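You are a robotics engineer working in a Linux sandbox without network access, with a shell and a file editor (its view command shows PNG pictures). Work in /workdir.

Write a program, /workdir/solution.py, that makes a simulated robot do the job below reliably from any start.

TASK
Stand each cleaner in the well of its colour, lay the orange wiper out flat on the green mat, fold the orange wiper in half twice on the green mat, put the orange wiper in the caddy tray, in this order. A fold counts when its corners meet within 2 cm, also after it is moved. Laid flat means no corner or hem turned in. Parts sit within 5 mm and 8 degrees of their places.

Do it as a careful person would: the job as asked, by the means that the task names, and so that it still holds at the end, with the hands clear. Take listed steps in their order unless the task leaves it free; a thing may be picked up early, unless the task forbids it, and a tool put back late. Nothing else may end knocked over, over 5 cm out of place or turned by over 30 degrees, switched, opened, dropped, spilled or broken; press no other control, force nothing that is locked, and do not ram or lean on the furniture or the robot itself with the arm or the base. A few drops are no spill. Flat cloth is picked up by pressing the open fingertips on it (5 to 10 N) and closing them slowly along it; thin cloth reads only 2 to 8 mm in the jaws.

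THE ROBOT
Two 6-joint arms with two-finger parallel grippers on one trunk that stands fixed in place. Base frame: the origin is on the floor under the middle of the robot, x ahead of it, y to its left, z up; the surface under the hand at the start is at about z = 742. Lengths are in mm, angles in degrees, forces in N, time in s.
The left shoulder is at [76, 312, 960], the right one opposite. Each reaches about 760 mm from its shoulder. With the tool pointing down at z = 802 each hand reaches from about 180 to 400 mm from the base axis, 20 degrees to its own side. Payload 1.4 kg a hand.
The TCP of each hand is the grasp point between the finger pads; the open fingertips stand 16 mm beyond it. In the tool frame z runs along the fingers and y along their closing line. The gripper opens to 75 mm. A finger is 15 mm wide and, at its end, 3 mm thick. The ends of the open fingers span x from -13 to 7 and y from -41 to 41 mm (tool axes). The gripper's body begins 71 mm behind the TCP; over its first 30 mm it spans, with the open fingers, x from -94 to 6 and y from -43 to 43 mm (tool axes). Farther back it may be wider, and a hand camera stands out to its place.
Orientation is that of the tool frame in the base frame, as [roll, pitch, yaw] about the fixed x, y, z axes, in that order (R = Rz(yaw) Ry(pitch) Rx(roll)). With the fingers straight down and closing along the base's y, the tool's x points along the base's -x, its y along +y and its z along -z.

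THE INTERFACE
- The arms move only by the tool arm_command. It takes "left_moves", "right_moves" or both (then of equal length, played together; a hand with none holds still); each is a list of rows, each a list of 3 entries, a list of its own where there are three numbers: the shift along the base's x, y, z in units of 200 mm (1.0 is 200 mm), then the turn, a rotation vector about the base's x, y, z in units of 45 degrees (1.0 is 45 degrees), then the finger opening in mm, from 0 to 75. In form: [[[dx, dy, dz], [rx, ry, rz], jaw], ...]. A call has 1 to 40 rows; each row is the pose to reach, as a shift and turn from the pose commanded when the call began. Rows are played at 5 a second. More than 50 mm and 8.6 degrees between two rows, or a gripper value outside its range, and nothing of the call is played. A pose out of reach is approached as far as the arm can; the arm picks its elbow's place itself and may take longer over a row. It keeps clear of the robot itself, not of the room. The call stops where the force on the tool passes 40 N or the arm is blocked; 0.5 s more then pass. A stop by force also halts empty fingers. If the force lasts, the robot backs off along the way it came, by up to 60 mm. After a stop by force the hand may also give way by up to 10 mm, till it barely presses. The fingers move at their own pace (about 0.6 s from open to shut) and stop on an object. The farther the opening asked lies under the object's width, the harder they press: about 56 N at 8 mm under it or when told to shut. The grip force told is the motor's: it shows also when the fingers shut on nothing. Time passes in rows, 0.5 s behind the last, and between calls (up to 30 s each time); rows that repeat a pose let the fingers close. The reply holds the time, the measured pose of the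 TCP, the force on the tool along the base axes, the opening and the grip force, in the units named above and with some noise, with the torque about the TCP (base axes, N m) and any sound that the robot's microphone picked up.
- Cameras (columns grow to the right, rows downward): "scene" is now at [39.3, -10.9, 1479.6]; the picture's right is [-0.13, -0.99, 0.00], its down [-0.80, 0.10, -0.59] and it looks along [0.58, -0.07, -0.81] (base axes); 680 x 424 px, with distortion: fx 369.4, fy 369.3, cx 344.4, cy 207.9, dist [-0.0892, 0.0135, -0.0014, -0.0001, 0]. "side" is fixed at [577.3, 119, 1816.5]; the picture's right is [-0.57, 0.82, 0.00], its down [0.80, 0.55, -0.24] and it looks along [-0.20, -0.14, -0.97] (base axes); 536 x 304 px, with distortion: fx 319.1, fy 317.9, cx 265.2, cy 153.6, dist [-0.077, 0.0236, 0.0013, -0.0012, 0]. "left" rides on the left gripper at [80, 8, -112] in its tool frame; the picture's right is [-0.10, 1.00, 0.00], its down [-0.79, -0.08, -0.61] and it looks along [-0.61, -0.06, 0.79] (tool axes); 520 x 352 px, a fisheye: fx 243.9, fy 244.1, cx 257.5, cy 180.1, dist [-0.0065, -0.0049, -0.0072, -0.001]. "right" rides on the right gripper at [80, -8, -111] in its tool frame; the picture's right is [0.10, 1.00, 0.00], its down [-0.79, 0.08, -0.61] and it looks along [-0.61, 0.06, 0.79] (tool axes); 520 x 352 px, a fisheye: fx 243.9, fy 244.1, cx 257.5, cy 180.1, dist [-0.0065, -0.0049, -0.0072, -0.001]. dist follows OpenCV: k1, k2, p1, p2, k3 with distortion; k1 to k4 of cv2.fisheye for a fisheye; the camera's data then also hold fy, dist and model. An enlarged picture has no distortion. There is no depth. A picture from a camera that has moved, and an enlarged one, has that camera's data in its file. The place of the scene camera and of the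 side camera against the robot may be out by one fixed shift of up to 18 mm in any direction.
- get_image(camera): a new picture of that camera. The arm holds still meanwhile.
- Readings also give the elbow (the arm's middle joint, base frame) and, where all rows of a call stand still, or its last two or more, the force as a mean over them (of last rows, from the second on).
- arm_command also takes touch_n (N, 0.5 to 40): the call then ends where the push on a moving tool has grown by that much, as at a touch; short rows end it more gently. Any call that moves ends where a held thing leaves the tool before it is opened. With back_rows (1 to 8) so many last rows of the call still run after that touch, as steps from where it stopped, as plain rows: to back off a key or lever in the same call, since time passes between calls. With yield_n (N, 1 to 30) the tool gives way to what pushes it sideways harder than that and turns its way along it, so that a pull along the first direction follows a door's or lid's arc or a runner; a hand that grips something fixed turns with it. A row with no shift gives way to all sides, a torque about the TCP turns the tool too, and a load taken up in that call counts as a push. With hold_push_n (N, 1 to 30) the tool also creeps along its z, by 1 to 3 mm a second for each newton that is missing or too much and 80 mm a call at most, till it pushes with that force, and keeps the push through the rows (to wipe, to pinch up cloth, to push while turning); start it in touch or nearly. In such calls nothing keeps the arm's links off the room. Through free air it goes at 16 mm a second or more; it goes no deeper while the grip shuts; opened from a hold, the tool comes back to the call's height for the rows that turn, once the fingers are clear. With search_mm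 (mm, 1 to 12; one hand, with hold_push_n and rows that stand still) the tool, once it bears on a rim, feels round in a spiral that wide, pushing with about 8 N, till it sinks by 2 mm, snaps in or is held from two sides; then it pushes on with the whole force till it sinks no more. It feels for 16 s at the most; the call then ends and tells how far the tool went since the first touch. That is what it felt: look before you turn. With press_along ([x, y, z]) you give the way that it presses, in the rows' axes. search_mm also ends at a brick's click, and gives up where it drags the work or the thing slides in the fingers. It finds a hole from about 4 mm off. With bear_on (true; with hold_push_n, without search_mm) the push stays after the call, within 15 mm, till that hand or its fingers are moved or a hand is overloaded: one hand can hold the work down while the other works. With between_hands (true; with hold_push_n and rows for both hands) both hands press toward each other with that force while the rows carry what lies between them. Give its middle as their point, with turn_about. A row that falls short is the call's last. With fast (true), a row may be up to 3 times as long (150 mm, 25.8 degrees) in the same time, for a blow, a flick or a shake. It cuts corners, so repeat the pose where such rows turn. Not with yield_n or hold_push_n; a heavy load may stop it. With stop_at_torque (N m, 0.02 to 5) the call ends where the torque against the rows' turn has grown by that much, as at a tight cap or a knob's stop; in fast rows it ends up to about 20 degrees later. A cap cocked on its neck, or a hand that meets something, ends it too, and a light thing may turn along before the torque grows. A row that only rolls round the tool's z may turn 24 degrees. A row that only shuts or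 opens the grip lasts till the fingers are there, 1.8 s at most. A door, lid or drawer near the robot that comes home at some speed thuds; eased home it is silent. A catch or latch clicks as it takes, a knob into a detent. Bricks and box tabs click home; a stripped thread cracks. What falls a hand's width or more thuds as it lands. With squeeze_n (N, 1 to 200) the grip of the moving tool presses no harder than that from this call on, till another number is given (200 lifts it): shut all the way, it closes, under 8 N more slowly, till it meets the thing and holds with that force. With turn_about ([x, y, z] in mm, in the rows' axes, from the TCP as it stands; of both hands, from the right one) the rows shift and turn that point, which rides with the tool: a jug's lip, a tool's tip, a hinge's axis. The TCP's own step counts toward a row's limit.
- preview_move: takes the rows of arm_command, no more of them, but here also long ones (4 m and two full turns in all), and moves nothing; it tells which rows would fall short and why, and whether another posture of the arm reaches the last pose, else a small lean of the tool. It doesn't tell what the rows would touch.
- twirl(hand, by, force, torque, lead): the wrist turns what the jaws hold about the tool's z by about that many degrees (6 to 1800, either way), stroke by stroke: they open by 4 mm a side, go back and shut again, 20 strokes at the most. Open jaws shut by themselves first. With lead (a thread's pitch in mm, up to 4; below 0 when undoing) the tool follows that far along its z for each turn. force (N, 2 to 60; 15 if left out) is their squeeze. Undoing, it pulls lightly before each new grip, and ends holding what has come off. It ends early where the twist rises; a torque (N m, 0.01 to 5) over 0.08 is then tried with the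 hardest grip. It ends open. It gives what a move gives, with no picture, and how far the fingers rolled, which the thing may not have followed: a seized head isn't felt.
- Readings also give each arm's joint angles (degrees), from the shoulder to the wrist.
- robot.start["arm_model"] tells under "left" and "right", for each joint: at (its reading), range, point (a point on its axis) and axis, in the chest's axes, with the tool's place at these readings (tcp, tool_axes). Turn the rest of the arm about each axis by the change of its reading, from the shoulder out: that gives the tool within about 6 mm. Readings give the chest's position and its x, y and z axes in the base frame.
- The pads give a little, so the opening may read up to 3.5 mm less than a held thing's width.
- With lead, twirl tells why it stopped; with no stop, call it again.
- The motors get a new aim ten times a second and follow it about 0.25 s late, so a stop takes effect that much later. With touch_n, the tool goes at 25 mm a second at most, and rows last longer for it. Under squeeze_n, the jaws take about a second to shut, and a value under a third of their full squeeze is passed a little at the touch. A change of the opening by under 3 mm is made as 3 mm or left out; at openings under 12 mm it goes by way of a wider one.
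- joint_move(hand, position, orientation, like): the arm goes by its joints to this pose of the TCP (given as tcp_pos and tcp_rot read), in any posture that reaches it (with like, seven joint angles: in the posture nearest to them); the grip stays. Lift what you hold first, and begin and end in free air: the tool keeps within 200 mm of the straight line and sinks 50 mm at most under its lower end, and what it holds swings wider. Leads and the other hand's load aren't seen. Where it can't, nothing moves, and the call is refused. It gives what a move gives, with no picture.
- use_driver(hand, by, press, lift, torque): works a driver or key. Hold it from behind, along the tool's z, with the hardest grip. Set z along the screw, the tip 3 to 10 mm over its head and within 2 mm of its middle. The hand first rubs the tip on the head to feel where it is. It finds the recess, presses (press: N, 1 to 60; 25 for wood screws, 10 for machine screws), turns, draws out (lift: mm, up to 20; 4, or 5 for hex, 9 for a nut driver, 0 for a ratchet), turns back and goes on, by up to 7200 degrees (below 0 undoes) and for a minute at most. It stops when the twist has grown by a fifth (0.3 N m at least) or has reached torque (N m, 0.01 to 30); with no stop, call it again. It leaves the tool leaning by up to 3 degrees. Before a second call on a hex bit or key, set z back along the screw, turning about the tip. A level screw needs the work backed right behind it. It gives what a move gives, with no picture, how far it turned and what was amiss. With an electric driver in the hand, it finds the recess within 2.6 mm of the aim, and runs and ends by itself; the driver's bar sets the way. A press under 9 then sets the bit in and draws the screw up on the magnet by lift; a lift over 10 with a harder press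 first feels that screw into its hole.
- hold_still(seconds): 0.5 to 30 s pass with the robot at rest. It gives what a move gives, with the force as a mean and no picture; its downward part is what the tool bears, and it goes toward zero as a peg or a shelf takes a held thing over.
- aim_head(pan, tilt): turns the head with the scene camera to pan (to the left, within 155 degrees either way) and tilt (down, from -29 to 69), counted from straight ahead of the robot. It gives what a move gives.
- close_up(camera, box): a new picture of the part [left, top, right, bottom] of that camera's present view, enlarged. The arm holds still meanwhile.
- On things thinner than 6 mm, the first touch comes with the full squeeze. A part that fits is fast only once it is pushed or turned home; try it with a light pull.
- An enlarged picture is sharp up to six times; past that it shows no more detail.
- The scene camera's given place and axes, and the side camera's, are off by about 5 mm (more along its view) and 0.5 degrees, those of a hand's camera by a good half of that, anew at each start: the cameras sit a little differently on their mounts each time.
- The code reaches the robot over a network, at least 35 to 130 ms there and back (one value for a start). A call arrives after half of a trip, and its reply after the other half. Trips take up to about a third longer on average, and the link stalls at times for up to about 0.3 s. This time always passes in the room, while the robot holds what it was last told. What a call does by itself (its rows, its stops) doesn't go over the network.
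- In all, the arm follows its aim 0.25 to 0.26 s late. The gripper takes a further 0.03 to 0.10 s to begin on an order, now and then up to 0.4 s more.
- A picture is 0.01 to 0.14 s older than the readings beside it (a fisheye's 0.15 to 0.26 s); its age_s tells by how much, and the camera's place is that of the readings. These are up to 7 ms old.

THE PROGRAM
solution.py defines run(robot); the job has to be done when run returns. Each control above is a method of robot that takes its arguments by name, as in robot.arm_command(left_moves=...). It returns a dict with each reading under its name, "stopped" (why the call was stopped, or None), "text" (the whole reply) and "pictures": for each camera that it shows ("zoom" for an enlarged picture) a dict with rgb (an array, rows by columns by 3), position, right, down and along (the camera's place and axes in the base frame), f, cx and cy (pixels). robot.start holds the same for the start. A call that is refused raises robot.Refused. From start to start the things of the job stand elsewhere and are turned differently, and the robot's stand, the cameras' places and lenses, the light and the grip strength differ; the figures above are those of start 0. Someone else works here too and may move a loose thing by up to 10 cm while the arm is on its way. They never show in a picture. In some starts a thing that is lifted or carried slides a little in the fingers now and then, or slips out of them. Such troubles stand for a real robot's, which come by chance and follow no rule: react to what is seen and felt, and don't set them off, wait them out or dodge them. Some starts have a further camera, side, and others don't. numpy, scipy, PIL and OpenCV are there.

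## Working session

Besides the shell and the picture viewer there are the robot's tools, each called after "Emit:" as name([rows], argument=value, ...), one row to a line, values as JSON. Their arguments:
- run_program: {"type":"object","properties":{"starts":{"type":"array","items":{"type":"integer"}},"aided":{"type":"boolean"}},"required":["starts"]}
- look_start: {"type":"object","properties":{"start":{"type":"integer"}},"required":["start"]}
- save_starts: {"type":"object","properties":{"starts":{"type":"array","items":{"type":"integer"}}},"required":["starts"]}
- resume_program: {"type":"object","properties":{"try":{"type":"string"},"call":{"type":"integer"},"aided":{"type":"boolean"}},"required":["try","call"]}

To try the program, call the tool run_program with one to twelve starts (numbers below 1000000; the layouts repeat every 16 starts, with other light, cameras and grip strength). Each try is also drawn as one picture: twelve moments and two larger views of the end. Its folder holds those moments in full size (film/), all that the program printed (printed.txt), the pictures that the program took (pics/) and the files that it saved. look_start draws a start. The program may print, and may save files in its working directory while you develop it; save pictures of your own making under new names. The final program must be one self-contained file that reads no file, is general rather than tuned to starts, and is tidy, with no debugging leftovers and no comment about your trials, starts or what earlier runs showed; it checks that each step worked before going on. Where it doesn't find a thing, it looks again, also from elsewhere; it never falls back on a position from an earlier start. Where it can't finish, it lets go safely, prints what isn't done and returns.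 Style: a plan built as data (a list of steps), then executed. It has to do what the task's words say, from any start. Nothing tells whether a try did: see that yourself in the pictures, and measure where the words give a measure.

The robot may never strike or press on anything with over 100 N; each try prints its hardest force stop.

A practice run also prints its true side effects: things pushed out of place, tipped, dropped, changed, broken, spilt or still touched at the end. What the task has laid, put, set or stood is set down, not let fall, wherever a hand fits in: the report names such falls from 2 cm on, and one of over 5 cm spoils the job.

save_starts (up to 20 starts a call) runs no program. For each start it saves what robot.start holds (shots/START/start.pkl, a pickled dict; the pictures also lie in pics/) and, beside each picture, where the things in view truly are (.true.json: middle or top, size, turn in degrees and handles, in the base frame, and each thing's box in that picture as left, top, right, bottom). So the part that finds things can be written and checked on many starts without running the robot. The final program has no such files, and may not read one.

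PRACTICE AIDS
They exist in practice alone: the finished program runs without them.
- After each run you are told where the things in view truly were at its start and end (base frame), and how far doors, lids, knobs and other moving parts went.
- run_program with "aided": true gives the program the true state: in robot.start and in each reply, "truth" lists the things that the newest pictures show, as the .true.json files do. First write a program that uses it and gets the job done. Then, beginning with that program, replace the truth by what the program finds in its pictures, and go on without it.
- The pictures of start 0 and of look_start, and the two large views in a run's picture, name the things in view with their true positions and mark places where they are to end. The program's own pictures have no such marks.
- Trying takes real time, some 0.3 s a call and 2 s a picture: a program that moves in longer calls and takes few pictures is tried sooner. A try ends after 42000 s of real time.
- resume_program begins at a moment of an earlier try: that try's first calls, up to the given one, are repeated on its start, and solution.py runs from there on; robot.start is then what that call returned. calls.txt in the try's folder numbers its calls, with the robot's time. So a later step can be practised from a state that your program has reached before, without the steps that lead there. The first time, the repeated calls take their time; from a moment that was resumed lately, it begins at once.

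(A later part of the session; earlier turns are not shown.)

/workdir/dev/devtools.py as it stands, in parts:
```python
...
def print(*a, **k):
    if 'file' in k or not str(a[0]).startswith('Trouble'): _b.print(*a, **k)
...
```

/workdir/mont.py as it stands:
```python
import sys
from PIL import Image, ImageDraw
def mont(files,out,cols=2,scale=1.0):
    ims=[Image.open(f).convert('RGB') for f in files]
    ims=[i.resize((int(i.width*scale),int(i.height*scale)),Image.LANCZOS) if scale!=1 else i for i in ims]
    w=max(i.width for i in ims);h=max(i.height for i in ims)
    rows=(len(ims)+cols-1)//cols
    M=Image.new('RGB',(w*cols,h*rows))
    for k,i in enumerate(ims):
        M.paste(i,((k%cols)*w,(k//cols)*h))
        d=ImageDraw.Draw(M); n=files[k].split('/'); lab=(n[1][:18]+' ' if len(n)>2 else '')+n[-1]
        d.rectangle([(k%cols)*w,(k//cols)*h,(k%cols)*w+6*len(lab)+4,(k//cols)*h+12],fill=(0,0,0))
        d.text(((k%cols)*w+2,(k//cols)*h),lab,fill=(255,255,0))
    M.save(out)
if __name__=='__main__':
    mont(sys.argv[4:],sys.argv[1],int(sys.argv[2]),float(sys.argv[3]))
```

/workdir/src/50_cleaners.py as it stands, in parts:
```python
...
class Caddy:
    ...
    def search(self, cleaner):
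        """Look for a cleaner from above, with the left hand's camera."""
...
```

```bash
cd /workdir; grep -vE "^\[[0-9 t]*\] (trouble|  near| *fit| *foot| *lower)" runs/102_start201/dev.log | cut -c1-190 | awk '/order red/{p=1} p' | head -24; cat src/50_cleaners.py; python mont.py v/m.png 2 1 runs/102_start201/my/0{29,30,31,32}_*.jpg
```

```text
[146 t182] order red l c17 lean34 az-50/-70 |
[150 t188]   before [ 0.4  1.8 -2.3] 99.2
[153 t192]   at grip [631.7  85.3 809.1] left tip [630.8  85.9 808.7] az -50.1 lean 33.9 roll -0.2 F [-0.6, 0.4, 1.3] w 62.4 0.0
[154 t195]   gripped left tip [631.2  86.1 807.5] az -50.0 lean 33.9 roll -0.4 F [-0.7, 0.8, 3.7] w 42.9 53.1
[156 t198]   stop: stopped in row 6 (left hand): the held thing left the tool; the commanded pose is now the measured one
[156 t198] TROUBLE a move ended early: stopped in row 6 (left hand): the held thing left the tool; the commanded pose is now the measured one
[160 t201]   closer red 51.3
[162 t201]   fallen? red 85.1 err [ 1.8 -2.7  0. ] tilt 90
[162 t201] survey red None Rod(top=array([688.6, 318.7, 762. ]), axis=array([ 0.6, -0.8,  0. ])) err [ 1.8 -2.7  0. ] tilt 90
[162 t201] survey blue [475.6 149.2 844. ] None err [ 1.9 -0.5 -1. ] tilt 0
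[162 t201] survey green [476.  102.3 834. ] None err [ 1.2  1.7 -1. ] tilt 0
[162 t201] survey yellow [475.8  62.3 854. ] None err [ 1.1  0.7 -1. ] tilt 0
[164 t201]   closer red 51.6
[166 t201]   fallen? red 84.2 err [ 2.3 -2.7  0. ] tilt 90
[166 t201] survey red None Rod(top=array([689. , 318.8, 762. ]), axis=array([ 0.6, -0.8,  0. ])) err [ 2.3 -2.7  0. ] tilt 90
[166 t201] survey blue [475.6 149.2 844. ] None err [ 1.9 -0.5 -1. ] tilt 0
[166 t201] survey green [476.  102.3 834. ] None err [ 1.2  1.7 -1. ] tilt 0
[166 t201] survey yellow [475.8  62.3 854. ] None err [ 1.1  0.7 -1. ] tilt 0
[166 t201]    rescue left 2124 0 slope -60 1 gaps -47.4 17.5 [(-56, 29), (90, -60)]
[166 t201]    rescue left 2120 0 slope -60 1 gaps -47.4 14.4 [(-56, 29), (80, -60)]
[166 t201]    rescue left 2491 168 slope -54 2 gaps -50.0 -4.5 [(-56, 35), (0, 36)]
[166 t201]    rescue left 2185 75 slope -60 1 gaps -47.4 26.7 [(-56, 29), (45, 30)]
[166 t201]    rescue left 2256 113 slope -60 1 gaps -47.4 10.6 [(-56, 29), (-135, 29)]
[166 t201]    rescue left 2179 72 slope -60 1 gaps -47.4 47.1 [(-56, 29), (-90, 30)]


# ------------------------------------------------------------- the cleaners

# hole is the radius of the cleaner's well, and seat its place along the row of wells.
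Cleaner = namedtuple("Cleaner", "name colour radius height cap_radius cap_height hole seat")
CLEANERS = (Cleaner("contact cleaner can", "red", 22.0, 125.0, 20.9, 30.0, 23.0, 66.5),
            Cleaner("alcohol bottle", "blue", 18.2, 100.0, 11.4, 21.0, 20.0, 12.5),
            Cleaner("swab tube", "green", 15.0, 90.0, 13.5, 21.5, 16.0, -34.5),
            Cleaner("grease pen", "yellow", 10.0, 110.0, 9.0, 21.0, 11.0, -74.5))
RIM_Z, FLOOR_Z = 778.0, 744.0
RING = 3.5  # the width of the coloured ring round each well

# How to move a cleaner: the poses that grip it where it is and in its well, each with the way that leads out.
Transfer = namedtuple("Transfer", "cleaner hand pick pick_exit place place_exit")
Ways = namedtuple("Ways", "poses exits cost gaps")


class Rod(namedtuple("Rod", "top axis")):
    """A cleaner's pose: the middle of its top, and the way from there to its foot."""

    def at(self, depth):
        return self.top + np.multiply.outer(depth, self.axis)

    def placed(self, pose):
        return Rod(pose.pos + pose.rot @ self.top, pose.rot @ self.axis)


def barrel(rod, radius, depths, count=48):
    """Circles round a rod at these depths below its top."""
    first, second = np.linalg.svd(rod.axis[None])[2][1:]
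    circle = radius * toward(np.arange(count) * 360 / count) @ [first, second]
    return (rod.at(depths)[:, None] + circle).reshape(-1, 3)


def hull(pixels):
    return pixels[cv2.convexHull(np.float32(pixels), returnPoints=False)[:, 0]]


def silhouette(picture, rod, radius, depths):
    """A mask of the pixels that show a rod between two depths."""
    polygon = np.int32(np.round(hull(picture.pixels(barrel(rod, radius, depths)))))
    return cv2.fillConvexPoly(np.zeros(picture.rgb.shape[:2], np.uint8), polygon, 1) > 0


def beyond(polygon, pixels):
    """How far each pixel lies outside a convex polygon."""
    normals = -leftward(unit(np.roll(polygon, -1, axis=0) - polygon))
    return (pixels @ normals.T - (polygon * normals).sum(axis=1)).max(axis=1)


def sight_caps(picture, cleaner, guess, spread, hinges=()):
    """The poses that explain a patch of a cleaner's colour as its cap, each after how well it does, best first.

    The top may lie off the guess by spread along the three axes, and the rod may have turned about the hinges."""
    def moved(x):
        return Rod(guess.top + x[:3] * spread, turn(x[3:] @ np.reshape(hinges, (-1, 3))) @ guess.axis)

    def shape(x):
        return hull(picture.pixels(barrel(moved(x), cleaner.cap_radius, (0, cleaner.cap_height))))

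    brush = cv2.getStructuringElement(cv2.MORPH_ELLIPSE, (1 + 2 * int(np.ptp(shape(np.zeros(3 + len(hinges))), axis=0).min() / 9),) * 2)
    labels, _ = ndimage.label(cv2.morphologyEx(np.uint8(mask_of(picture, cleaner.colour)), cv2.MORPH_OPEN, brush))
    found = [(0.0, guess)]
    for label in 1 + np.flatnonzero(np.bincount(labels.ravel())[1:] > 20):
        patch = np.argwhere(labels == label)[:, ::-1]
        across = np.linalg.svd(picture.rays(patch.mean(axis=0))[None])[2][1:]
        middle = guess.at(cleaner.cap_height / 2)
        x = vec(np.linalg.pinv(across * spread) @ across @ (picture.pos - middle), np.zeros(len(hinges)))
        if length(x) > 3 or not 0.35 < len(patch) / max(cv2.contourArea(np.float32(shape(x))), 1) < 2.2:
            continue
        border = outline(labels == label)
        x = robust_fit(lambda x: beyond(shape(x), border) + 0.9, x, (6, 1), lambda x: x, 5 / len(border) ** 0.5)
        shared = np.sum(beyond(shape(x), patch) < 0)
        found.append((shared / (cv2.contourArea(np.float32(shape(x))) + len(patch) - shared), moved(x)))
    return sorted(found, key=lambda item: -item[0])


def sight_fallen(picture, cleaner, middle):
    """The pose near a point that best explains a picture as one of a lying cleaner, after how well it does."""
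    shade = cv2.GaussianBlur(np.log(np.float32(picture.rgb) + 12), (0, 0), 1.5)
    grain = length(middle - picture.pos) / picture.lens[0, 0]
    edges = np.tanh(np.hypot(*np.gradient(shade, grain, axis=(0, 1))).max(axis=-1) / 0.06)
    seen = np.fft.rfft2([mask_of(picture, cleaner.colour), edges])
    best = 0.0, None
    for axis in at_height(toward(np.arange(0, 360, 4)), 0):
        part = functools.partial(silhouette, picture, Rod(middle - cleaner.height / 2 * axis, axis))
        cap, body = part(cleaner.cap_radius, (0, cleaner.cap_height)), part(cleaner.radius, (cleaner.cap_height, cleaner.height))
        cap &= ~body | ((picture.pos - middle) @ axis < 0)
        label = part(cleaner.radius + 1, (cleaner.cap_height + 8, cleaner.height))
        plain = part(cleaner.radius + 8, (-8, cleaner.height + 8)) & ~label & ~part(cleaner.cap_radius + 1, (-1, cleaner.cap_height))
        rim = body & ~part(cleaner.radius - 1.5, (cleaner.cap_height - 20, cleaner.height - 1.5))
        wanted = np.fft.rfft2([(1.0 * cap - plain) / max(cap.sum(), 1), rim / max(rim.sum(), 1)])
        votes = np.fft.irfft2((seen * wanted.conj()).sum(axis=0), cap.shape) / 2
        if votes.max() > best[0]:
            shift = wrap(vec(*np.unravel_index(np.argmax(votes), votes.shape))[::-1], picture.size)
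            place = vec(picture.places(picture.pixels(middle) + shift, middle[2]), middle[2])
            best = votes.max(), Rod(place - cleaner.height / 2 * axis, axis)
    return best


class Row(namedtuple("Row", "middle yaw")):
    """The caddy's row of wells; yaw is the heading from the tray to the wells."""

    def at(self, ahead, left):
        axis = toward(self.yaw)
        return self.middle + at_height(np.multiply.outer(ahead, axis) + np.multiply.outer(left, leftward(axis)), 0)

    def well(self, cleaner):
        return self.at(0, cleaner.seat)


def sight_wells(picture, guess, reach, cleaners, hidden):
    """The row of wells within reach of the guess, by the rings for these cleaners, or None.

    hidden are cleaners with their poses, in front of the rings."""
    masks = {cleaner: np.uint8(mask_of(picture, cleaner.colour)) for cleaner in cleaners}
    for cleaner, rod in hidden:
        masks[cleaner][silhouette(picture, rod, cleaner.radius + 1, (0, cleaner.height))] = 0
    steps = np.arange(-reach - 100, reach + 100.1, 1.5)
    ground = guess.middle + at_height(np.stack(np.meshgrid(steps, steps), axis=-1), 0)
    pixels = picture.pixels(ground)
    around = np.hypot(*np.meshgrid(*[np.arange(-33, 33.1, 1.5)] * 2))
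    scores = {}
    for cleaner, mask in masks.items():
        ring, beside = (abs(around - cleaner.hole - RING / 2 - off) < 1.6 for off in (0, 5))
        scores[cleaner] = cv2.filter2D(sample(mask, pixels) * picture.inside(pixels), -1,
                                       ring / ring.sum() - beside / beside.sum())
    yaws = guess.yaw + (np.arange(-30, 30.1, 1.5) if len(cleaners) > 1 else vec(0))
    votes = np.array([sum(np.roll(score, -np.int32(np.round(cleaner.seat * leftward(toward(yaw)) / 1.5))[::-1], (0, 1))
                          for cleaner, score in scores.items()) for yaw in yaws])
    k, *cell = np.unravel_index(np.argmax(votes), votes.shape)
    if votes.max() < 0.15 + 0.1 * len(cleaners):
        return None
    row = Row(ground[tuple(cell)], yaws[k])
    rays = {cleaner: picture.rays(np.argwhere(mask)[:, ::-1]) for cleaner, mask in masks.items() if mask.any()}

    def misses(x):
        moved = Row(row.middle + x[:3], row.yaw + x[3])
        return [length(strike(picture.pos, part, moved.middle[2]) - moved.well(cleaner)[:2]) - cleaner.hole - RING / 2
                for cleaner, part in rays.items()]

    x, whole = np.zeros(4), rays
    for band in (4.5, 3.2):
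        rays = whole
        rays = {cleaner: part[abs(miss) < band] for (cleaner, part), miss in zip(whole.items(), misses(x))}
        x = robust_fit(lambda x: vec(*misses(x)), x, (6,), lambda x: x / 8, 8 / sum(map(len, rays.values())) ** 0.5)
    return Row(row.middle + x[:3], row.yaw + x[3])


def sight_foot(picture, cleaner, well, rod, spread, resting):
    """The middle of a well and the shift of a held cleaner, from how its foot covers the dark hole; or None.

    The cleaner may lie off its guess by the rows of spread; a resting one stands on the rim."""
    def cover(shift, growth):
        sole = barrel(rod, cleaner.radius + growth - 1, (cleaner.height,))
        side = barrel(rod, cleaner.radius + growth, cleaner.height - vec(2, 45))
        return hull(picture.pixels(np.vstack([sole, side]) + shift))

    def border(mask):
        pixels = np.argwhere(mask & ~ndimage.binary_erosion(mask, border_value=1))[::2, ::-1]
        return pixels[length(strike(picture.pos, picture.rays(pixels), well[2]) - well[:2]) < cleaner.hole + 7]

    dark = cv2.GaussianBlur(np.float32(picture.rgb), (0, 0), 0.8).max(axis=-1) < 18
    inner = border(ndimage.binary_opening(dark, iterations=2))
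    outer = border(ndimage.binary_closing(dark | mask_of(picture, cleaner.colour), iterations=2))
    outer = outer[beyond(cover(3 * rod.axis, 2), outer) > 0]
    if min(len(inner), len(outer)) < 50:
        return None
    rays, grain = (picture.rays(inner), picture.rays(outer)), length(well - picture.pos) / picture.lens[0, 0]

    def misses(x):
        hole, ring = (length(strike(picture.pos, part, well[2] + x[2]) - well[:2] - x[:2]) - cleaner.hole for part in rays)
        return vec(np.maximum(hole, -grain * beyond(cover(x[3:6] @ spread, x[6]), inner)), ring - RING) + grain / 2

    def prior(x):
        height = (rod.at(cleaner.height) + x[3:6] @ spread - well - x[:3])[2]
        return vec(x[:3] / 3, x[3:6], x[6] / 0.35, resting * height / 0.2)

    fits = [robust_fit(misses, vec(np.zeros(5), slide, 0), (1.2, 0.4, 0.15), prior, 40 / len(inner) ** 0.5)
            for slide in (0, -1.2, 1.2)]
    x = min(fits, key=lambda x: np.minimum(abs(misses(x)), 0.5).sum())
    LOG('     fit', x[:3], x[3:6] * length(spread), x[6], 100 * np.mean(abs(misses(x)) < 0.35))  #dev
    SHOT(picture, 'foot', lines=[barrel(Rod(well + x[:3], UP), cleaner.hole, (0,)), barrel(rod, cleaner.radius + x[6], (cleaner.height - 2,)) + x[3:6] @ spread], extra=dict(colour=cleaner.colour, well=well, rod=rod, spread=spread, resting=resting))  #dev
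    return (well + x[:3], x[3:6] @ spread) if np.mean(abs(misses(x)) < 0.35) > 0.45 else None


class Caddy:
    """Finding the cleaners and standing them in their wells."""

    LEANS = np.arange(-20, 70, 6.0)
    DEPTHS = vec(12, 5)  # of the grip, below the cap
    AZIMUTHS = np.arange(-130, 131, 10.0)
    SLANTS = vec(0.8, 0.2)  # of the way in and out: 1 is along the fingers, 0 straight up

    # From the middle of the row of wells: how far ahead and to the left, half the size, and the top.
    PARTS = {"wells": (0, -2, (32, 100), RIM_Z), "front rim": (-229, -2, (3, 100), 768),
             "left rim": (-131, 96, (100, 3), 768), "right rim": (-131, -100, (100, 3), 768)}

    def __init__(self, bench):
        self.bench, self.rig = bench, bench.rig
        self.row, self.seated, self.doubted = None, set(), set()
        self.rods, self.fallen = {}, {}  # the poses of the upright cleaners, and of those that lie

    def seat(self, cleaner):
        return Rod(at_height(self.row.well(cleaner), FLOOR_Z + cleaner.height), -UP)

    @staticmethod
    def post(cleaner, rod):
        return Post(rod.top[:2], cleaner.radius, rod.top[2])

    def find_upright(self, cleaner, camera, picture):
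        """Where a cleaner stands by a camera's picture, with a closer look if that is news; or None."""
        def raised(rod, z):
            return Rod(vec(strike(picture.pos, rod.top - picture.pos, z), z), -UP)

        def matches(rod, other):
            return length(raised(rod, other.top[2]).top - other.top) < 5

        anywhere = Rod(vec(self.bench.on_mat(170, 250), TABLE_Z + cleaner.height), -UP)
        rods = [rod for match, rod in sight_caps(picture, cleaner, anywhere, vec(130, 170, 0.2)) if match > 0.5]
        if cleaner in self.rods and any(matches(rod, self.rods[cleaner]) for rod in rods):
            return self.rods[cleaner]
        for rod in rods[:4]:
            closer = self.rig.look_at(camera, barrel(rod, 45, (-70, 40)))
            match, rod = sight_caps(closer, cleaner, rod, vec(35, 35, 0.2))[0]
            LOG('  closer', cleaner.colour, 100 * match)  #dev
            if match > 0.79:
                if matches(rod, self.seat(cleaner)):
                    return self.seat(cleaner)
                on_caddy = self.bench.things["wells"].distance(rod.at(cleaner.height - 10)) < cleaner.radius - 6
                return raised(rod, RIM_Z + cleaner.height) if on_caddy else rod
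        return None

    def find_fallen(self, cleaner, camera, picture):
        """Where a cleaner lies, by closer looks at the patches of its colour in a camera's picture; or None."""
        labels, count = ndimage.label(mask_of(picture, cleaner.colour))
        patches = [picture.places(np.argwhere(labels == label)[:, ::-1], TABLE_Z + cleaner.radius) for label in 1 + np.arange(count)]
< truncated lines 263-340 >
...aner)
        eyes = placed(poses, self.rig.mounts[hand].pos[None]) + (RIM_Z - FLOOR_Z) * UP
        gap = post.distance(well + (eyes - well) * np.linspace(0.05, 0.8, 16)[:, None]).min(axis=-1)
        return 300 * np.clip(0.9 - gap / cleaner.radius, 0, 1) ** 2

    def choose(self):
        """The transfer with which the safest order of all that are still to be made begins, after its cost."""
        waiting = [cleaner for cleaner in self.rods if cleaner not in self.seated]
        options, blind = {}, {}
        for cleaner, hand in itertools.product(waiting, HANDS):
            others = {(other, seated): [self.post(other, self.seat(other) if seated else self.rods[other])]
                      for other in self.rods for seated in (False, True) if other != cleaner}
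            options[cleaner, hand] = (
                self.ways_in(hand, cleaner, self.rods[cleaner], 2 * cleaner.radius + 18, 20, others),
                self.ways_in(hand, cleaner, self.seat(cleaner), 2 * cleaner.radius + 8, 50, others))
            blind[cleaner, hand] = {key: self.blindness(hand, cleaner, options[cleaner, hand][1].poses, post)
                                    for key, (post,) in others.items()}

        @functools.cache
        def best(cleaner, seated):
            found = []
            for hand in HANDS:
                costs, around = [], [(other, other in seated) for other in self.rods if other != cleaner]
                for _, _, cost, gaps in options[cleaner, hand]:
                    gap = np.min([gaps[key] for key in ["fixed", *around]], axis=0)
                    costs.append(cost + 0.25 * np.maximum(18 - gap, 0) ** 2 + 1000 * (gap < 2))
                costs[1] += sum(blind[cleaner, hand][key] for key in around)
                total = sum(cost.min(axis=(2, 3)) for cost in costs)
                grip = np.unravel_index(np.argmin(total), total.shape)
                ends = []
                for (poses, exits, _, gaps), cost in zip(options[cleaner, hand], costs):
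                    k = grip + np.unravel_index(np.argmin(cost[grip]), cost.shape[2:])
                    ends += [Pose(poses.pos[k], poses.rot[k]), exits[k]]
                found.append((total[grip], Transfer(cleaner, hand, *ends)))
            return min(found, key=lambda item: item[0])

        orders = [[best(cleaner, frozenset(self.seated.union(order[:k]))) for k, cleaner in enumerate(order)]
                  for order in itertools.permutations(waiting)]
        order = min(orders, key=lambda order: sum(min(cost, 3000 - 100 * k) for k, (cost, _) in enumerate(order)))
        LOG('order', *[f"{t.cleaner.colour} {t.hand[0]} c{c:.0f} lean{np.degrees(np.arcsin(-t.pick.rot[2, 0])):.0f} az{heading(-leftward(t.pick.rot[:2, 1])):.0f}/{heading(-leftward(t.place.rot[:2, 1])):.0f} |" for c, t in order])  #dev
        return order[0]

    def any_ways_in(self, hand, cleaner, rod):
        """For each slope to a cleaner's length and each depth, the best way to grip it, however it lies."""
        arm, aside = self.rig.arms[hand], 9 + 0.35 * cleaner.radius
        slope, depth, spin, aside = np.meshgrid(np.arange(-132, 133, 6.0), cleaner.cap_height + vec(5, 14, 36, 60),
                                                np.arange(0, 360, 10.0), (0, -aside, aside), indexing="ij")
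        tipped = turn(vec(-np.degrees(np.arccos(-rod.axis[2])) * leftward(rod.axis), 0))
        rots = tipped @ tool(spin.ravel(), slope.ravel()).reshape(*slope.shape, 3, 3)
        poses = Pose(rod.at(depth) + aside[..., None] * rots[..., 1] - max(19 - cleaner.radius, 0) * rots[..., 2], rots)
        exits = -45 * rots[..., 2] + 40 * UP
        room = np.minimum(arm.room(poses), arm.room(shifted(poses, exits)))
        fit = (room > 4) & (rots[..., 2, 2] < -0.3) & (abs(rots[..., 2, 1]) < 0.36)
        gap, body = np.full(room.shape, -np.inf), gripper_points(2 * cleaner.radius + 18)
        ways = Pose(poses.pos[fit] + np.multiply.outer((0, 0.4, 1), exits[fit]), rots[fit])
        if fit.any():
            gap[fit] = np.min([arm.clearance(ways, body, self.bench.obstacles([cleaner.name])),
                               clearance(ways, body[body[:, 2] < -35], [TABLE]), 5 * (clearance(ways, body, [TABLE]) + 5)], axis=(0, 1))
        cost = (2 * np.maximum(12 - room, 0) + 0.25 * np.maximum(18 - gap, 0) ** 2 + 1000 * (gap < -6)
                + abs(aside) + 30 * abs(rots[..., 2, 1]) + 20 * (1 + rots[..., 2, 2]))
        best = *np.indices(cost.shape[:2]), *np.unravel_index(cost.reshape(*cost.shape[:2], -1).argmin(axis=2), cost.shape[2:])
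        return Ways(Pose(poses.pos[best], rots[best]), exits[best], cost[best], gap[best])

    def choose_rescue(self, cleaner):
        """The transfer that stands a lying cleaner in the tray, or lays it there so that the next one can; after its cost."""
        rod, found = self.fallen[cleaner], []
        for hand in HANDS:
            taken = self.any_ways_in(hand, cleaner, rod)
            stood = [self.any_ways_in(hand, cleaner, Rod(at_height(self.row.at(-125, left), FLOOR_Z + cleaner.height), -UP))
                     for left in (-30, 30)]
            middle = at_height(self.bench.tray[0], FLOOR_Z + cleaner.radius)
            laid = [self.any_ways_in(hand, cleaner, Rod(middle - cleaner.height / 2 * axis, axis))
                    for axis in at_height(toward(np.arange(0, 360, 45)), 0)]
            goals = [(ways, 0) for ways in stood] + [(ways, 60 + min((ways.cost + end.cost).min() for end in stood)) for ways in laid]
            for ways, more in goals:
                cost = taken.cost + ways.cost + more
                k = np.unravel_index(np.argmin(cost), cost.shape)
                found.append((cost[k], Transfer(cleaner, hand, *(part for (pos, rot), exits, _, _ in (taken, ways)
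                                                                 for part in (Pose(pos[k], rot[k]), exits[k])))))
                if np.isfinite(cost[k]): LOG('   rescue', hand, round(cost[k]), round(more), 'slope', 6 * k[0] - 132, k[1], 'gaps', taken.gaps[k], ways.gaps[k], [(round(azimuth_of(p)), round(lean_of(p))) for p in found[-1][1][2::2]])  #dev
        return min(found, key=lambda item: item[0])

    def pick(self, transfer):
        """Take an upright cleaner off the table, after a look with the hand's camera."""
        rig, cleaner, hand = self.rig, transfer.cleaner, transfer.hand
        self.bench.travel({hand: shifted(transfer.pick, transfer.pick_exit)}, {hand: 2 * cleaner.radius + 18})
        rig.wait(0.5)
        picture = rig.look(hand)
        SHOT(picture, 'before', marks=[r.top for r in self.rods.values()])  #dev
        for other in set(self.rods) - self.seated - self.doubted:
            known = self.rods[other]
            sightings = [(match, length(unit(rod.top - picture.pos) - unit(known.top - picture.pos)) > 0.07)
                         for match, rod in sight_caps(picture, other, known, vec(40, 40, 3)) if match]
            if sightings and sightings[0][0] > 0.87 and all(elsewhere for _, elsewhere in sightings):
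                self.doubted.add(other)
                raise Trouble(f"the {other.name} seems to have been moved")
        known = self.rods[cleaner]
        picture = rig.look_at(hand, barrel(known, cleaner.cap_radius + 15, (-12, cleaner.cap_height + 12)))
        match, rod = sight_caps(picture, cleaner, known, vec(5, 5, 4))[0]
        shift = rod.top - known.top
        LOG('  before', shift, 100 * match)  #dev
        if match < 0.6:
            raise Trouble(f"the {cleaner.name} is not where it was")
        self.doubted.clear()
        return self.grip(transfer._replace(pick=shifted(transfer.pick, shift)), rod)

    def grip(self, transfer, rod):
        """Go in and shut the fingers on a cleaner; tell its pose in the tool frame."""
        rig, (cleaner, hand, grip, *_) = self.rig, transfer
        rig.move({hand: shifted(grip, 0.5 * transfer.pick_exit)}, step=20)
        rig.move({hand: grip}, step=14)
        rig.settle({hand: grip})
        HAND(hand, f'  at grip {tip_of(grip)}')  #dev
        rig.stand({hand: np.linspace(rig.width(hand), 2 * cleaner.radius - 10, 6).tolist() + [0, 0]})
        HAND(hand, '  gripped')  #dev
        if abs(rig.width(hand) - 2 * cleaner.radius + 1.2) > 3:
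            self.release(transfer, transfer.pick_exit, 20)
            raise Trouble(f"the fingers did not shut on the {cleaner.name}")
        pose = rig.pose(hand)
        return Rod((rod.top - pose.pos) @ pose.rot * [1, 0, 1], unit(rod.axis @ pose.rot * [1, 0, 1]))

    def carry(self, transfer, held, goal):
        cleaner, hand = transfer.cleaner, transfer.hand
        load = barrel(held, cleaner.radius, np.linspace(0, cleaner.height, 8), 8)
        self.rig.move({hand: shifted(self.rig.pose(hand), 12 * UP)}, step=10)
        self.rig.move({hand: self.bench.route(hand, goal, [load], [cleaner.name])}, step=30)

    def lower(self, hand, forces):
        """Let the hand sink, with these forces in turn, till it bears on something."""
        for force in forces:
            height = self.rig.tip(hand)[2]
            self.rig.stand({hand: [0] * (3 + force)}, hold_push_n=force, press_along=[0, 0, -1])
            LOG('   lower', height - self.rig.tip(hand)[2], self.rig.state[hand + '_ft_force'])  #dev
            if height - self.rig.tip(hand)[2] < 0.8 * force + 1:
                return

    def release(self, transfer, way_out, play):
        width = max(2 * transfer.cleaner.radius, self.rig.width(transfer.hand))
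        self.rig.stand({transfer.hand: np.minimum(width + vec(8, play), 75)})
        self.rig.move({transfer.hand: shifted(self.rig.pose(transfer.hand), way_out)}, step=20)

    def insert(self, transfer, held):
        """Bring a held cleaner's foot over its well, watching it, and lower it to the bottom."""
        rig, cleaner, hand = self.rig, transfer.cleaner, transfer.hand
        self.carry(transfer, held, shifted(transfer.place, (RIM_Z - FLOOR_Z + 18) * UP))
        rig.wait(0.5)
        picture = rig.look_at(hand, barrel(Rod(self.row.well(cleaner), UP), cleaner.hole + 22, (0,)))
        row = sight_wells(picture, self.row, 18, [cleaner], [(cleaner, held.placed(rig.pose(hand)))])
        SHOT(picture, 'rings', lines=[barrel(Rod(row.well(cleaner), UP), cleaner.hole, (0,))] if row else [])  #dev
        if row is None:
            raise Trouble(f"the well of the {cleaner.name} is not where it was")
        LOG('  rings', row.middle - self.row.middle, ERR(self.bench, cleaner, held.placed(rig.pose(hand))))  #dev
        rot = turn(np.degrees(np.cross(transfer.place.rot @ held.axis, -UP))) @ transfer.place.rot
        spread = np.array([2 * np.cross([0, 1, 0], held.axis), [0, 1, 0], 4 * held.axis])
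        well, foot = row.well(cleaner), held.at(cleaner.height)

        def watch(resting):
            pose = rig.pose(hand)
            picture = rig.look_at(hand, barrel(Rod(well, UP), cleaner.hole + 8, (0, 10)))
            seen = sight_foot(picture, cleaner, well, held.placed(pose), spread @ pose.rot.T, resting)
            if seen: LOG('   foot', placed(pose, (held.at(cleaner.height) + seen[1] @ pose.rot)[None])[0] - seen[0], 'resting' if resting else '')  #dev
            else: LOG('   foot unseen')  #dev
            return (seen[0], held.at(cleaner.height) + seen[1] @ pose.rot) if seen else (well, foot)

        def depth():
            return well[2] - placed(rig.pose(hand), foot[None])[0, 2]

        for attempt in range(6):
            for height in (11, 7.5, 4.5, 2.5):
                rig.nudge(hand, Pose(well + height * UP - rot @ foot, rot))
                if height > 3:
                    well, foot = watch(resting=False)
            LOG('   FOOT', placed(rig.pose(hand), foot[None])[0] - well)  #dev
            self.lower(hand, (3, 4, 5, 5))
            if depth() > 7:
                break
            well, foot = watch(resting=True)
            held, spread = Rod(foot - cleaner.height * held.axis, held.axis), 0.8 * unit(spread)
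            if abs(rig.width(hand) - 2 * cleaner.radius) > 5:
                raise Trouble(f"the {cleaner.name} has slipped in the fingers")
        else:
            raise Trouble(f"the {cleaner.name} does not go into its well")
        if depth() < RIM_Z - FLOOR_Z - 6:
            self.lower(hand, (8, 8))
        LOG('   END', placed(rig.pose(hand), foot[None])[0] - well, 'attempts', attempt + 1)  #dev
        self.release(transfer, transfer.place_exit, 8)
        self.bench.things[cleaner.name] = self.post(cleaner, self.seat(cleaner))
        self.seated.add(cleaner)

    def set_down(self, transfer, held, place, way_out):
        self.carry(transfer, held, shifted(place, 12 * UP))
        self.rig.settle({transfer.hand: shifted(place, 8 * UP)})
        self.lower(transfer.hand, (3, 3, 3, 3))
        HAND(transfer.hand, f'  set down {tip_of(place)}')  #dev
        self.release(transfer, way_out, 20)

    def move(self, transfer):
        """Make one transfer; a cleaner that cannot be brought into its well is stood where it was."""
        held = self.pick(transfer)
        try:
            self.insert(transfer, held)
        except Trouble:
            if self.rig.jaw[transfer.hand] == 0 and self.rig.width(transfer.hand) > 10:
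                self.set_down(transfer, held, transfer.pick, transfer.pick_exit)
            raise

    def rescue(self, transfer):
        cleaner, hand = transfer.cleaner, transfer.hand
        self.bench.travel({hand: shifted(transfer.pick, transfer.pick_exit)}, {hand: 2 * cleaner.radius + 18})
        held = self.grip(transfer, self.fallen[cleaner])
        SHOT(self.rig.look('scene'), 'rescue')  #dev
        self.set_down(transfer, held, transfer.place, transfer.place_exit)
        rod = held.placed(transfer.place)
        self.bench.things[cleaner.name] = Link(rod.top, rod.at(cleaner.height), cleaner.radius)
        SHOT(self.rig.look('scene'), 'rescue')  #dev

    def fill(self):
        """Stand in its well each cleaner that is elsewhere."""
        for _ in CLEANERS:
            self.survey()
            if len(self.seated) == len(CLEANERS):
                return
            cost, transfer = self.choose() if self.seated != set(self.rods) else (np.inf, None)
            if cost >= 1000:
                for cleaner in set(CLEANERS) - {*self.rods, *self.fallen}:
                    self.search(cleaner)
                choices = [self.choose()] if self.seated != set(self.rods) else []
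                cost, transfer = min([(np.inf, None), *choices, *map(self.choose_rescue, self.fallen)], key=lambda item: item[0])
            if cost >= 1000:
                raise Trouble("a cleaner is not to be seen, or no hand has room to take it")
            (self.rescue if transfer.cleaner in self.fallen else self.move)(transfer)
            self.bench.stand_back()

    def is_full(self):
        self.survey()
        return len(self.seated) == len(CLEANERS)
```

View /workdir/v/m.png

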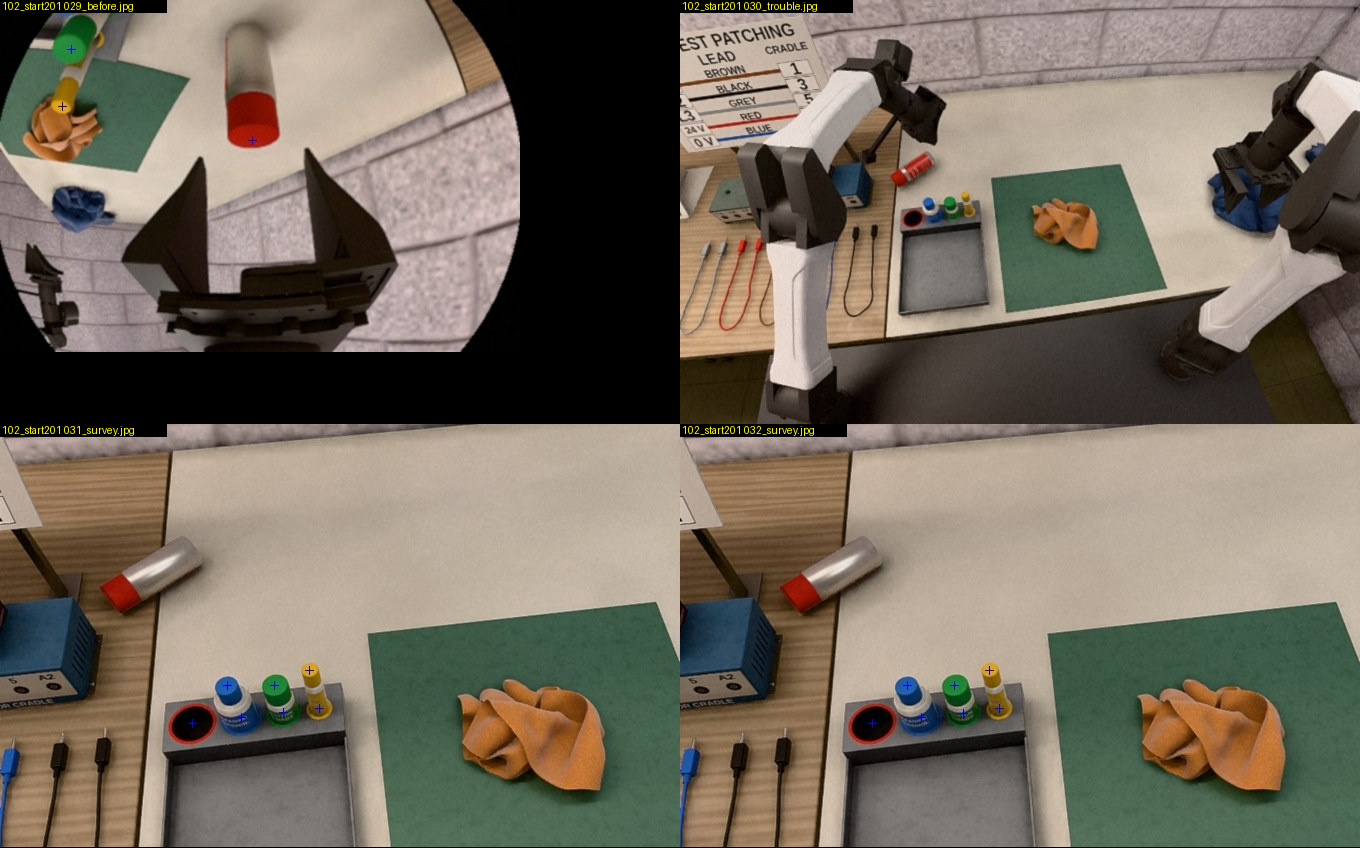

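```bash
cd /workdir/dev; cat > qerr.py <<'E'
import sys, re, glob, numpy as np, ast
for r in sys.argv[1:]:
    for f in sorted(glob.glob(f'../runs/{r}_start*/dev.log')):
        name = f.split('/')[2].replace('_start', '/'); line = None; order = None; got = False
        for l in open(f):
            m = re.search(r'== (quarter|tray) [\d.]+ C (\[\[.*?\]\])', l)
            if m:
                c = np.array(ast.literal_eval(m.group(2)))
                d = max(np.linalg.norm(a - b) for a in c for b in c)
                if m.group(1) == 'quarter':
                    if line: print(line)
                    order = np.argsort(c[:, 2], kind='stable'); got = False
                    line = f"{name} Q{d:2.0f} " + ' '.join(','.join(map(str, p)) for p in (c[order] - c[order[0]])[1:]).ljust(30)
                elif line and ' T' not in line:
                    line += f" T{d:2.0f} " + ' '.join(','.join(map(str, p)) for p in ((c[order] - c[order[0]]) * [-1, -1, 1])[1:])
            m = re.search(r'quarter\? \[(.*?)\] \[(.*?)\] \[(.*?)\]', l)
            if m and line and not got:
                got = True; s, cu, o = (np.array(g.split(), float) for g in m.groups())
                line += f" s {s.round().astype(int)} c {cu[3]:2.0f} o {o[0]:3.0f},{o[1]:3.0f}"
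        if line: print(line)
E
python qerr.py 096 097 098 099 100 102
```

```text
098/160 Q20 -12,-12,0 -16,-11,2 -17,-1,6   T20 -11,-14,0 -6,-3,5 -4,3,8
098/161 Q12 1,1,1 3,11,5 4,5,10            T17 4,0,1 13,6,7 13,-1,11
098/163 Q15 -3,-2,1 -2,10,6 0,-2,15        T19 1,0,2 8,6,6 12,-5,14
098/164 Q18 -5,3,5 -5,12,9 -4,0,18         T18 3,2,8 5,7,10 6,-2,17
098/164 Q10 -4,1,1 -2,9,4 -4,5,5           T 7 -1,1,2 -1,3,6 1,4,5
098/165 Q13 2,-3,2 -4,8,3 -6,-1,10         T11 2,-1,2 5,6,5 5,2,10
098/166 Q26 -1,4,2 -2,11,3 7,2,25          T35 2,3,1 8,3,4 24,-9,24
098/168 Q25 2,11,4 1,-1,5 10,-2,23         T30 9,6,9 4,1,9 18,-7,23
098/169 Q14 -2,1,1 -2,0,7 0,4,13           T12 -1,0,1 0,3,5 2,2,12
098/170 Q 9 -4,-1,1 -5,7,4 -6,1,5          T13 1,1,2 8,5,5 11,2,7
098/171 Q14 0,-1,2 -1,12,6 -1,8,7          T17 2,0,2 6,7,11 10,6,12
099/172 Q20 -12,2,0 -1,-7,0 -13,-10,12     T25 -7,7,4 1,-4,2 -10,-15,15
099/173 Q15 -5,3,1 -8,7,2 -9,10,6          T12 -4,2,1 -7,4,3 -9,4,7
099/174 Q15 2,1,5 -7,10,8 -6,-1,8          T13 4,0,9 0,5,12 3,-7,11
099/175 Q14 0,-5,1 -5,2,4 -7,-8,9          T11 3,0,1 3,9,5 5,-1,9
099/176 Q19 11,9,0 10,13,1 -2,12,14       
099/177 Q20 -7,1,1 -11,6,9 -12,10,12       T14 -2,2,1 -2,2,13 -4,1,13
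099/178 Q22 -3,-1,1 -16,4,5 -21,-2,6      
099/178 Q51 -33,-20,0 -31,-6,0 -20,-46,6  
099/179 Q17 -5,4,1 -10,-2,9 -11,5,12       T15 -3,2,7 -8,0,10 -10,0,11
099/180 Q15 -7,3,1 -9,5,3 -10,7,9          T11 -3,4,1 -5,5,3 -7,4,8
099/181 Q10 -1,1,3 -3,4,6 -2,6,8           T 8 2,1,3 2,2,7 1,-1,8
099/182 Q12 -1,5,1 -1,4,3 -5,8,8           T 9 0,1,1 1,1,3 -3,0,8
099/183 Q35 -3,-5,0 -11,17,9 20,20,10     
100/184 Q17 -1,-5,0 0,-16,6 0,-14,6        s [153 155 152 129] c  0 o   6, -2
100/185 Q24 -5,-5,8 10,13,11 -6,3,13       s [146 153 153 142] c  3 o   1,  2 T21 -7,-9,12 7,6,7 -5,-3,14
100/187 Q18 -1,5,1 -1,-4,7 -8,0,16         s [145 152 151 141] c  3 o   2, -2 T13 0,3,1 -1,1,3 -4,1,12
100/188 Q 8 2,2,4 2,5,6 5,-1,6             s [151 152 153 145] c  5 o   5,  8 T 8 2,1,2 5,2,6 6,2,4
100/189 Q17 -8,3,2 -11,2,2 -12,7,10        s [153 152 150 148] c  2 o   6,  6 T11 -4,1,1 -4,3,3 -4,1,10
100/191 Q 9 0,-4,4 3,5,4 1,-1,6            s [148 144 153 154] c  6 o   6,  8 T11 1,-2,5 7,5,6 8,2,8
100/193 Q11 0,2,4 -4,0,6 -1,4,10           s [151 149 144 146] c  4 o   5,  4 T 9 0,1,4 0,2,6 0,-1,9
102/196 Q13 -3,-1,1 -2,7,2 -2,-6,4         s [147 148 148 154] c  4 o   6, 10 T12 0,1,3 5,3,4 6,-7,7
102/197 Q12 4,3,2 2,3,4 4,8,8              s [138 149 153 144] c  6 o   1,  6
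102/197 Q17 2,-3,4 -2,7,5 0,0,17           s [147 148 144 150] c  1 o   7,  5 T17 2,-1,6 3,5,7 6,0,16
102/198 Q12 -2,-6,1 -1,-9,8 0,2,10         s [150 148 147 138] c  3 o   6,  1 T13 1,-3,1 2,-9,7 5,3,11
102/200 Q14 0,3,1 -3,-6,10 -2,-2,14        s [154 156 149 137] c  1 o   5,  1
102/200 Q26 1,-19,1 -1,7,3 -2,-9,5         s [152 153 156 130] c  0 o   4, -5
102/202 Q10 1,0,3 -3,2,5 -6,-6,5           s [146 148 148 150] c  4 o   7,  6 T10 2,1,5 1,3,7 4,-4,8
102/203 Q12 2,0,2 7,10,2 3,8,7             s [152 150 156 151] c  8 o   3, 11 T17 2,1,1 15,2,4 15,4,7
102/204 Q20 -1,-1,1 -3,6,3 -2,-11,14       s [145 149 147 148] c  2 o   5,  6 T18 2,1,1 2,5,3 6,-7,16
102/205 Q12 0,6,3 -3,6,5 -4,10,6           s [152 152 145 151] c  1 o   9,  4 T 7 0,1,2 -3,2,4 -4,2,5
102/206 Q19 1,-1,8 -2,6,10 -3,-1,19        s [148 150 148 148] c  4 o   6,  8 T21 3,-4,11 5,3,12 10,-1,19
102/207 Q13 1,5,1 2,9,4 1,10,8             s [147 149 150 150] c  3 o   5,  5 T 9 2,2,1 4,6,4 3,3,8
```

```bash
cd /workdir; cat dev/setup.py dev/expW.py; cat build.sh; sed -n '1,400p' src/20_rig.py | grep -nE "def |^class " | cut -c1-150; grep -n "" runs/102_start199/calls.txt | sed -n '266,270p' | cut -c1-100
```

```text
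def furnish(bench):
    for name, (ahead, left, half, top) in bench.NEIGHBOURS.items(): bench.things[name] = Block(bench.on_mat(ahead, left), 0, half, TABLE_Z, top)
    for c in CLEANERS: bench.things['seat ' + c.name] = Post(bench.on_mat(64, 327 + c.seat), c.radius, 744 + c.height)
    bench.things.pop('caddy', None); bench.tray = bench.on_mat(-66, 325), 0
    for name, (ahead, left, half, top) in Caddy.PARTS.items(): bench.things[name] = Block(bench.on_mat(64 + ahead, 327 + left), 0, half, TABLE_Z, top)

def setup(robot):
    rig = Rig(robot); bench = Bench(rig); w = Wiper(bench)
    if 'green mat' not in _DEV.get('truth', {}):
        for t in robot.start.get('truth', []): _DEV.setdefault('truth', {})[t['name']] = t
    bench.park(*HANDS); bench.find_mat(); LOG('mat', bench.mat, bench.mat_yaw, rig.scene_error.pos, TRUTH('green mat')['top'])
    d = bench.mat - TRUTH('green mat')['top'][:2]
    furnish(bench)
    for n in ('contact cleaner can', 'alcohol bottle', 'swab tube', 'grease pen'):
        t = TRUTH(n)
        if t: bench.things[n] = Post(vec(t['centre'][:2]) + d, t['size'][0] / 2, t['foot_top_z'][1])
    for h in HANDS: bench.true_arm(h)
    save(rig, bench)
    return rig, bench, w

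def save(rig, bench):
    _pickle.dump(dict(errors={h: rig.arms[h].errors for h in HANDS}, scene=tuple(rig.scene_error), mat=bench.mat, yaw=bench.mat_yaw, things={k: (type(v).__name__, tuple(v)) for k, v in bench.things.items()}, truth=_DEV['truth']), open('state.pkl', 'wb'))

def restore(robot, folder):
    for cam in ('scene', 'left', 'right'):
        r = robot.get_image(camera=cam); robot.start.setdefault('pictures', {})[cam] = r['pictures'][cam]
        robot.start.update({k: v for k, v in r.items() if k != 'pictures'})
    rig = Rig(robot); bench = Bench(rig); w = Wiper(bench); s = _pickle.load(open(folder + '/state.pkl', 'rb'))
    for h in HANDS: rig.arms[h].errors = s['errors'][h]
    rig.scene_error = Pose(*s['scene']); bench.mat, bench.mat_yaw = s['mat'], s['yaw']; _DEV['truth'] = s['truth']; _DEV['rig'] = rig
    bench.things = {k: globals()[n](*v) for k, (n, v) in s['things'].items()}; furnish(bench)
    return rig, bench, w

def run(robot):
    try: run2(robot)
    except Trouble as e:
        LOG('TROUBLE', e)
        for h in HANDS: HAND(h, 'end')
    except Exception:
        import traceback; LOG('CRASH', traceback.format_exc()); print('CRASH')

def run2(robot):
    rig, bench, _ = restore(robot, f'/workdir/runs/081_start{START}'); w = Folder(bench)
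    w.fold_once(); TAG('half'); w.is_half()
    w.fold_again(); TAG('quarter'); w.is_quarter()
    w.stow(); w.is_stowed()
#!/bin/bash
# ./build.sh [extra files appended]  -> solution.py ; also dev/sol.py (sources only, importable)
cd /workdir; cat src/*.py > dev/sol.py; cat src/*.py "$@" > solution.py; python3 -c "import ast;ast.parse(open('solution.py').read())"
5:class Picture:
8:    def __init__(self, data):
18:    def pixels(self, points):
34:    def rays(self, pixels):
45:    def places(self, pixels, z):
49:    def inside(self, pixels, margin=0):
53:def strike(origin, rays, z):
57:def sample(image, pixels):
64:class Rig:
67:    def __init__(self, robot):
76:    def call(self, control, **arguments):
84:    def reading(self, hand):
88:    def pose(self, hand):
91:    def tip(self, hand):
94:    def width(self, hand):
97:    def mount(self, hand, picture):
101:    def placed(self, camera, data):
109:    def look(self, camera):
113:    def view(self, camera):
120:    def look_at(self, camera, points):
130:    def wait(self, seconds):
133:    def play(self, tracks, jaws=None, **options):
156:    def try_move(self, routes, step=44.0, jaws=None, **options):
172:    def move(self, routes, step=44.0, jaws=None, **options):
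177:    def nudge(self, hand, pose):
185:    def settle(self, poses, within=1.5):
192:    def stand(self, jaws, **options):
266:266 488.4 s arm_command
267:267 488.6 s close_up
268:268 492.7 s arm_command
269:269 497.9 s arm_command
270:270 498.9 s arm_command
```

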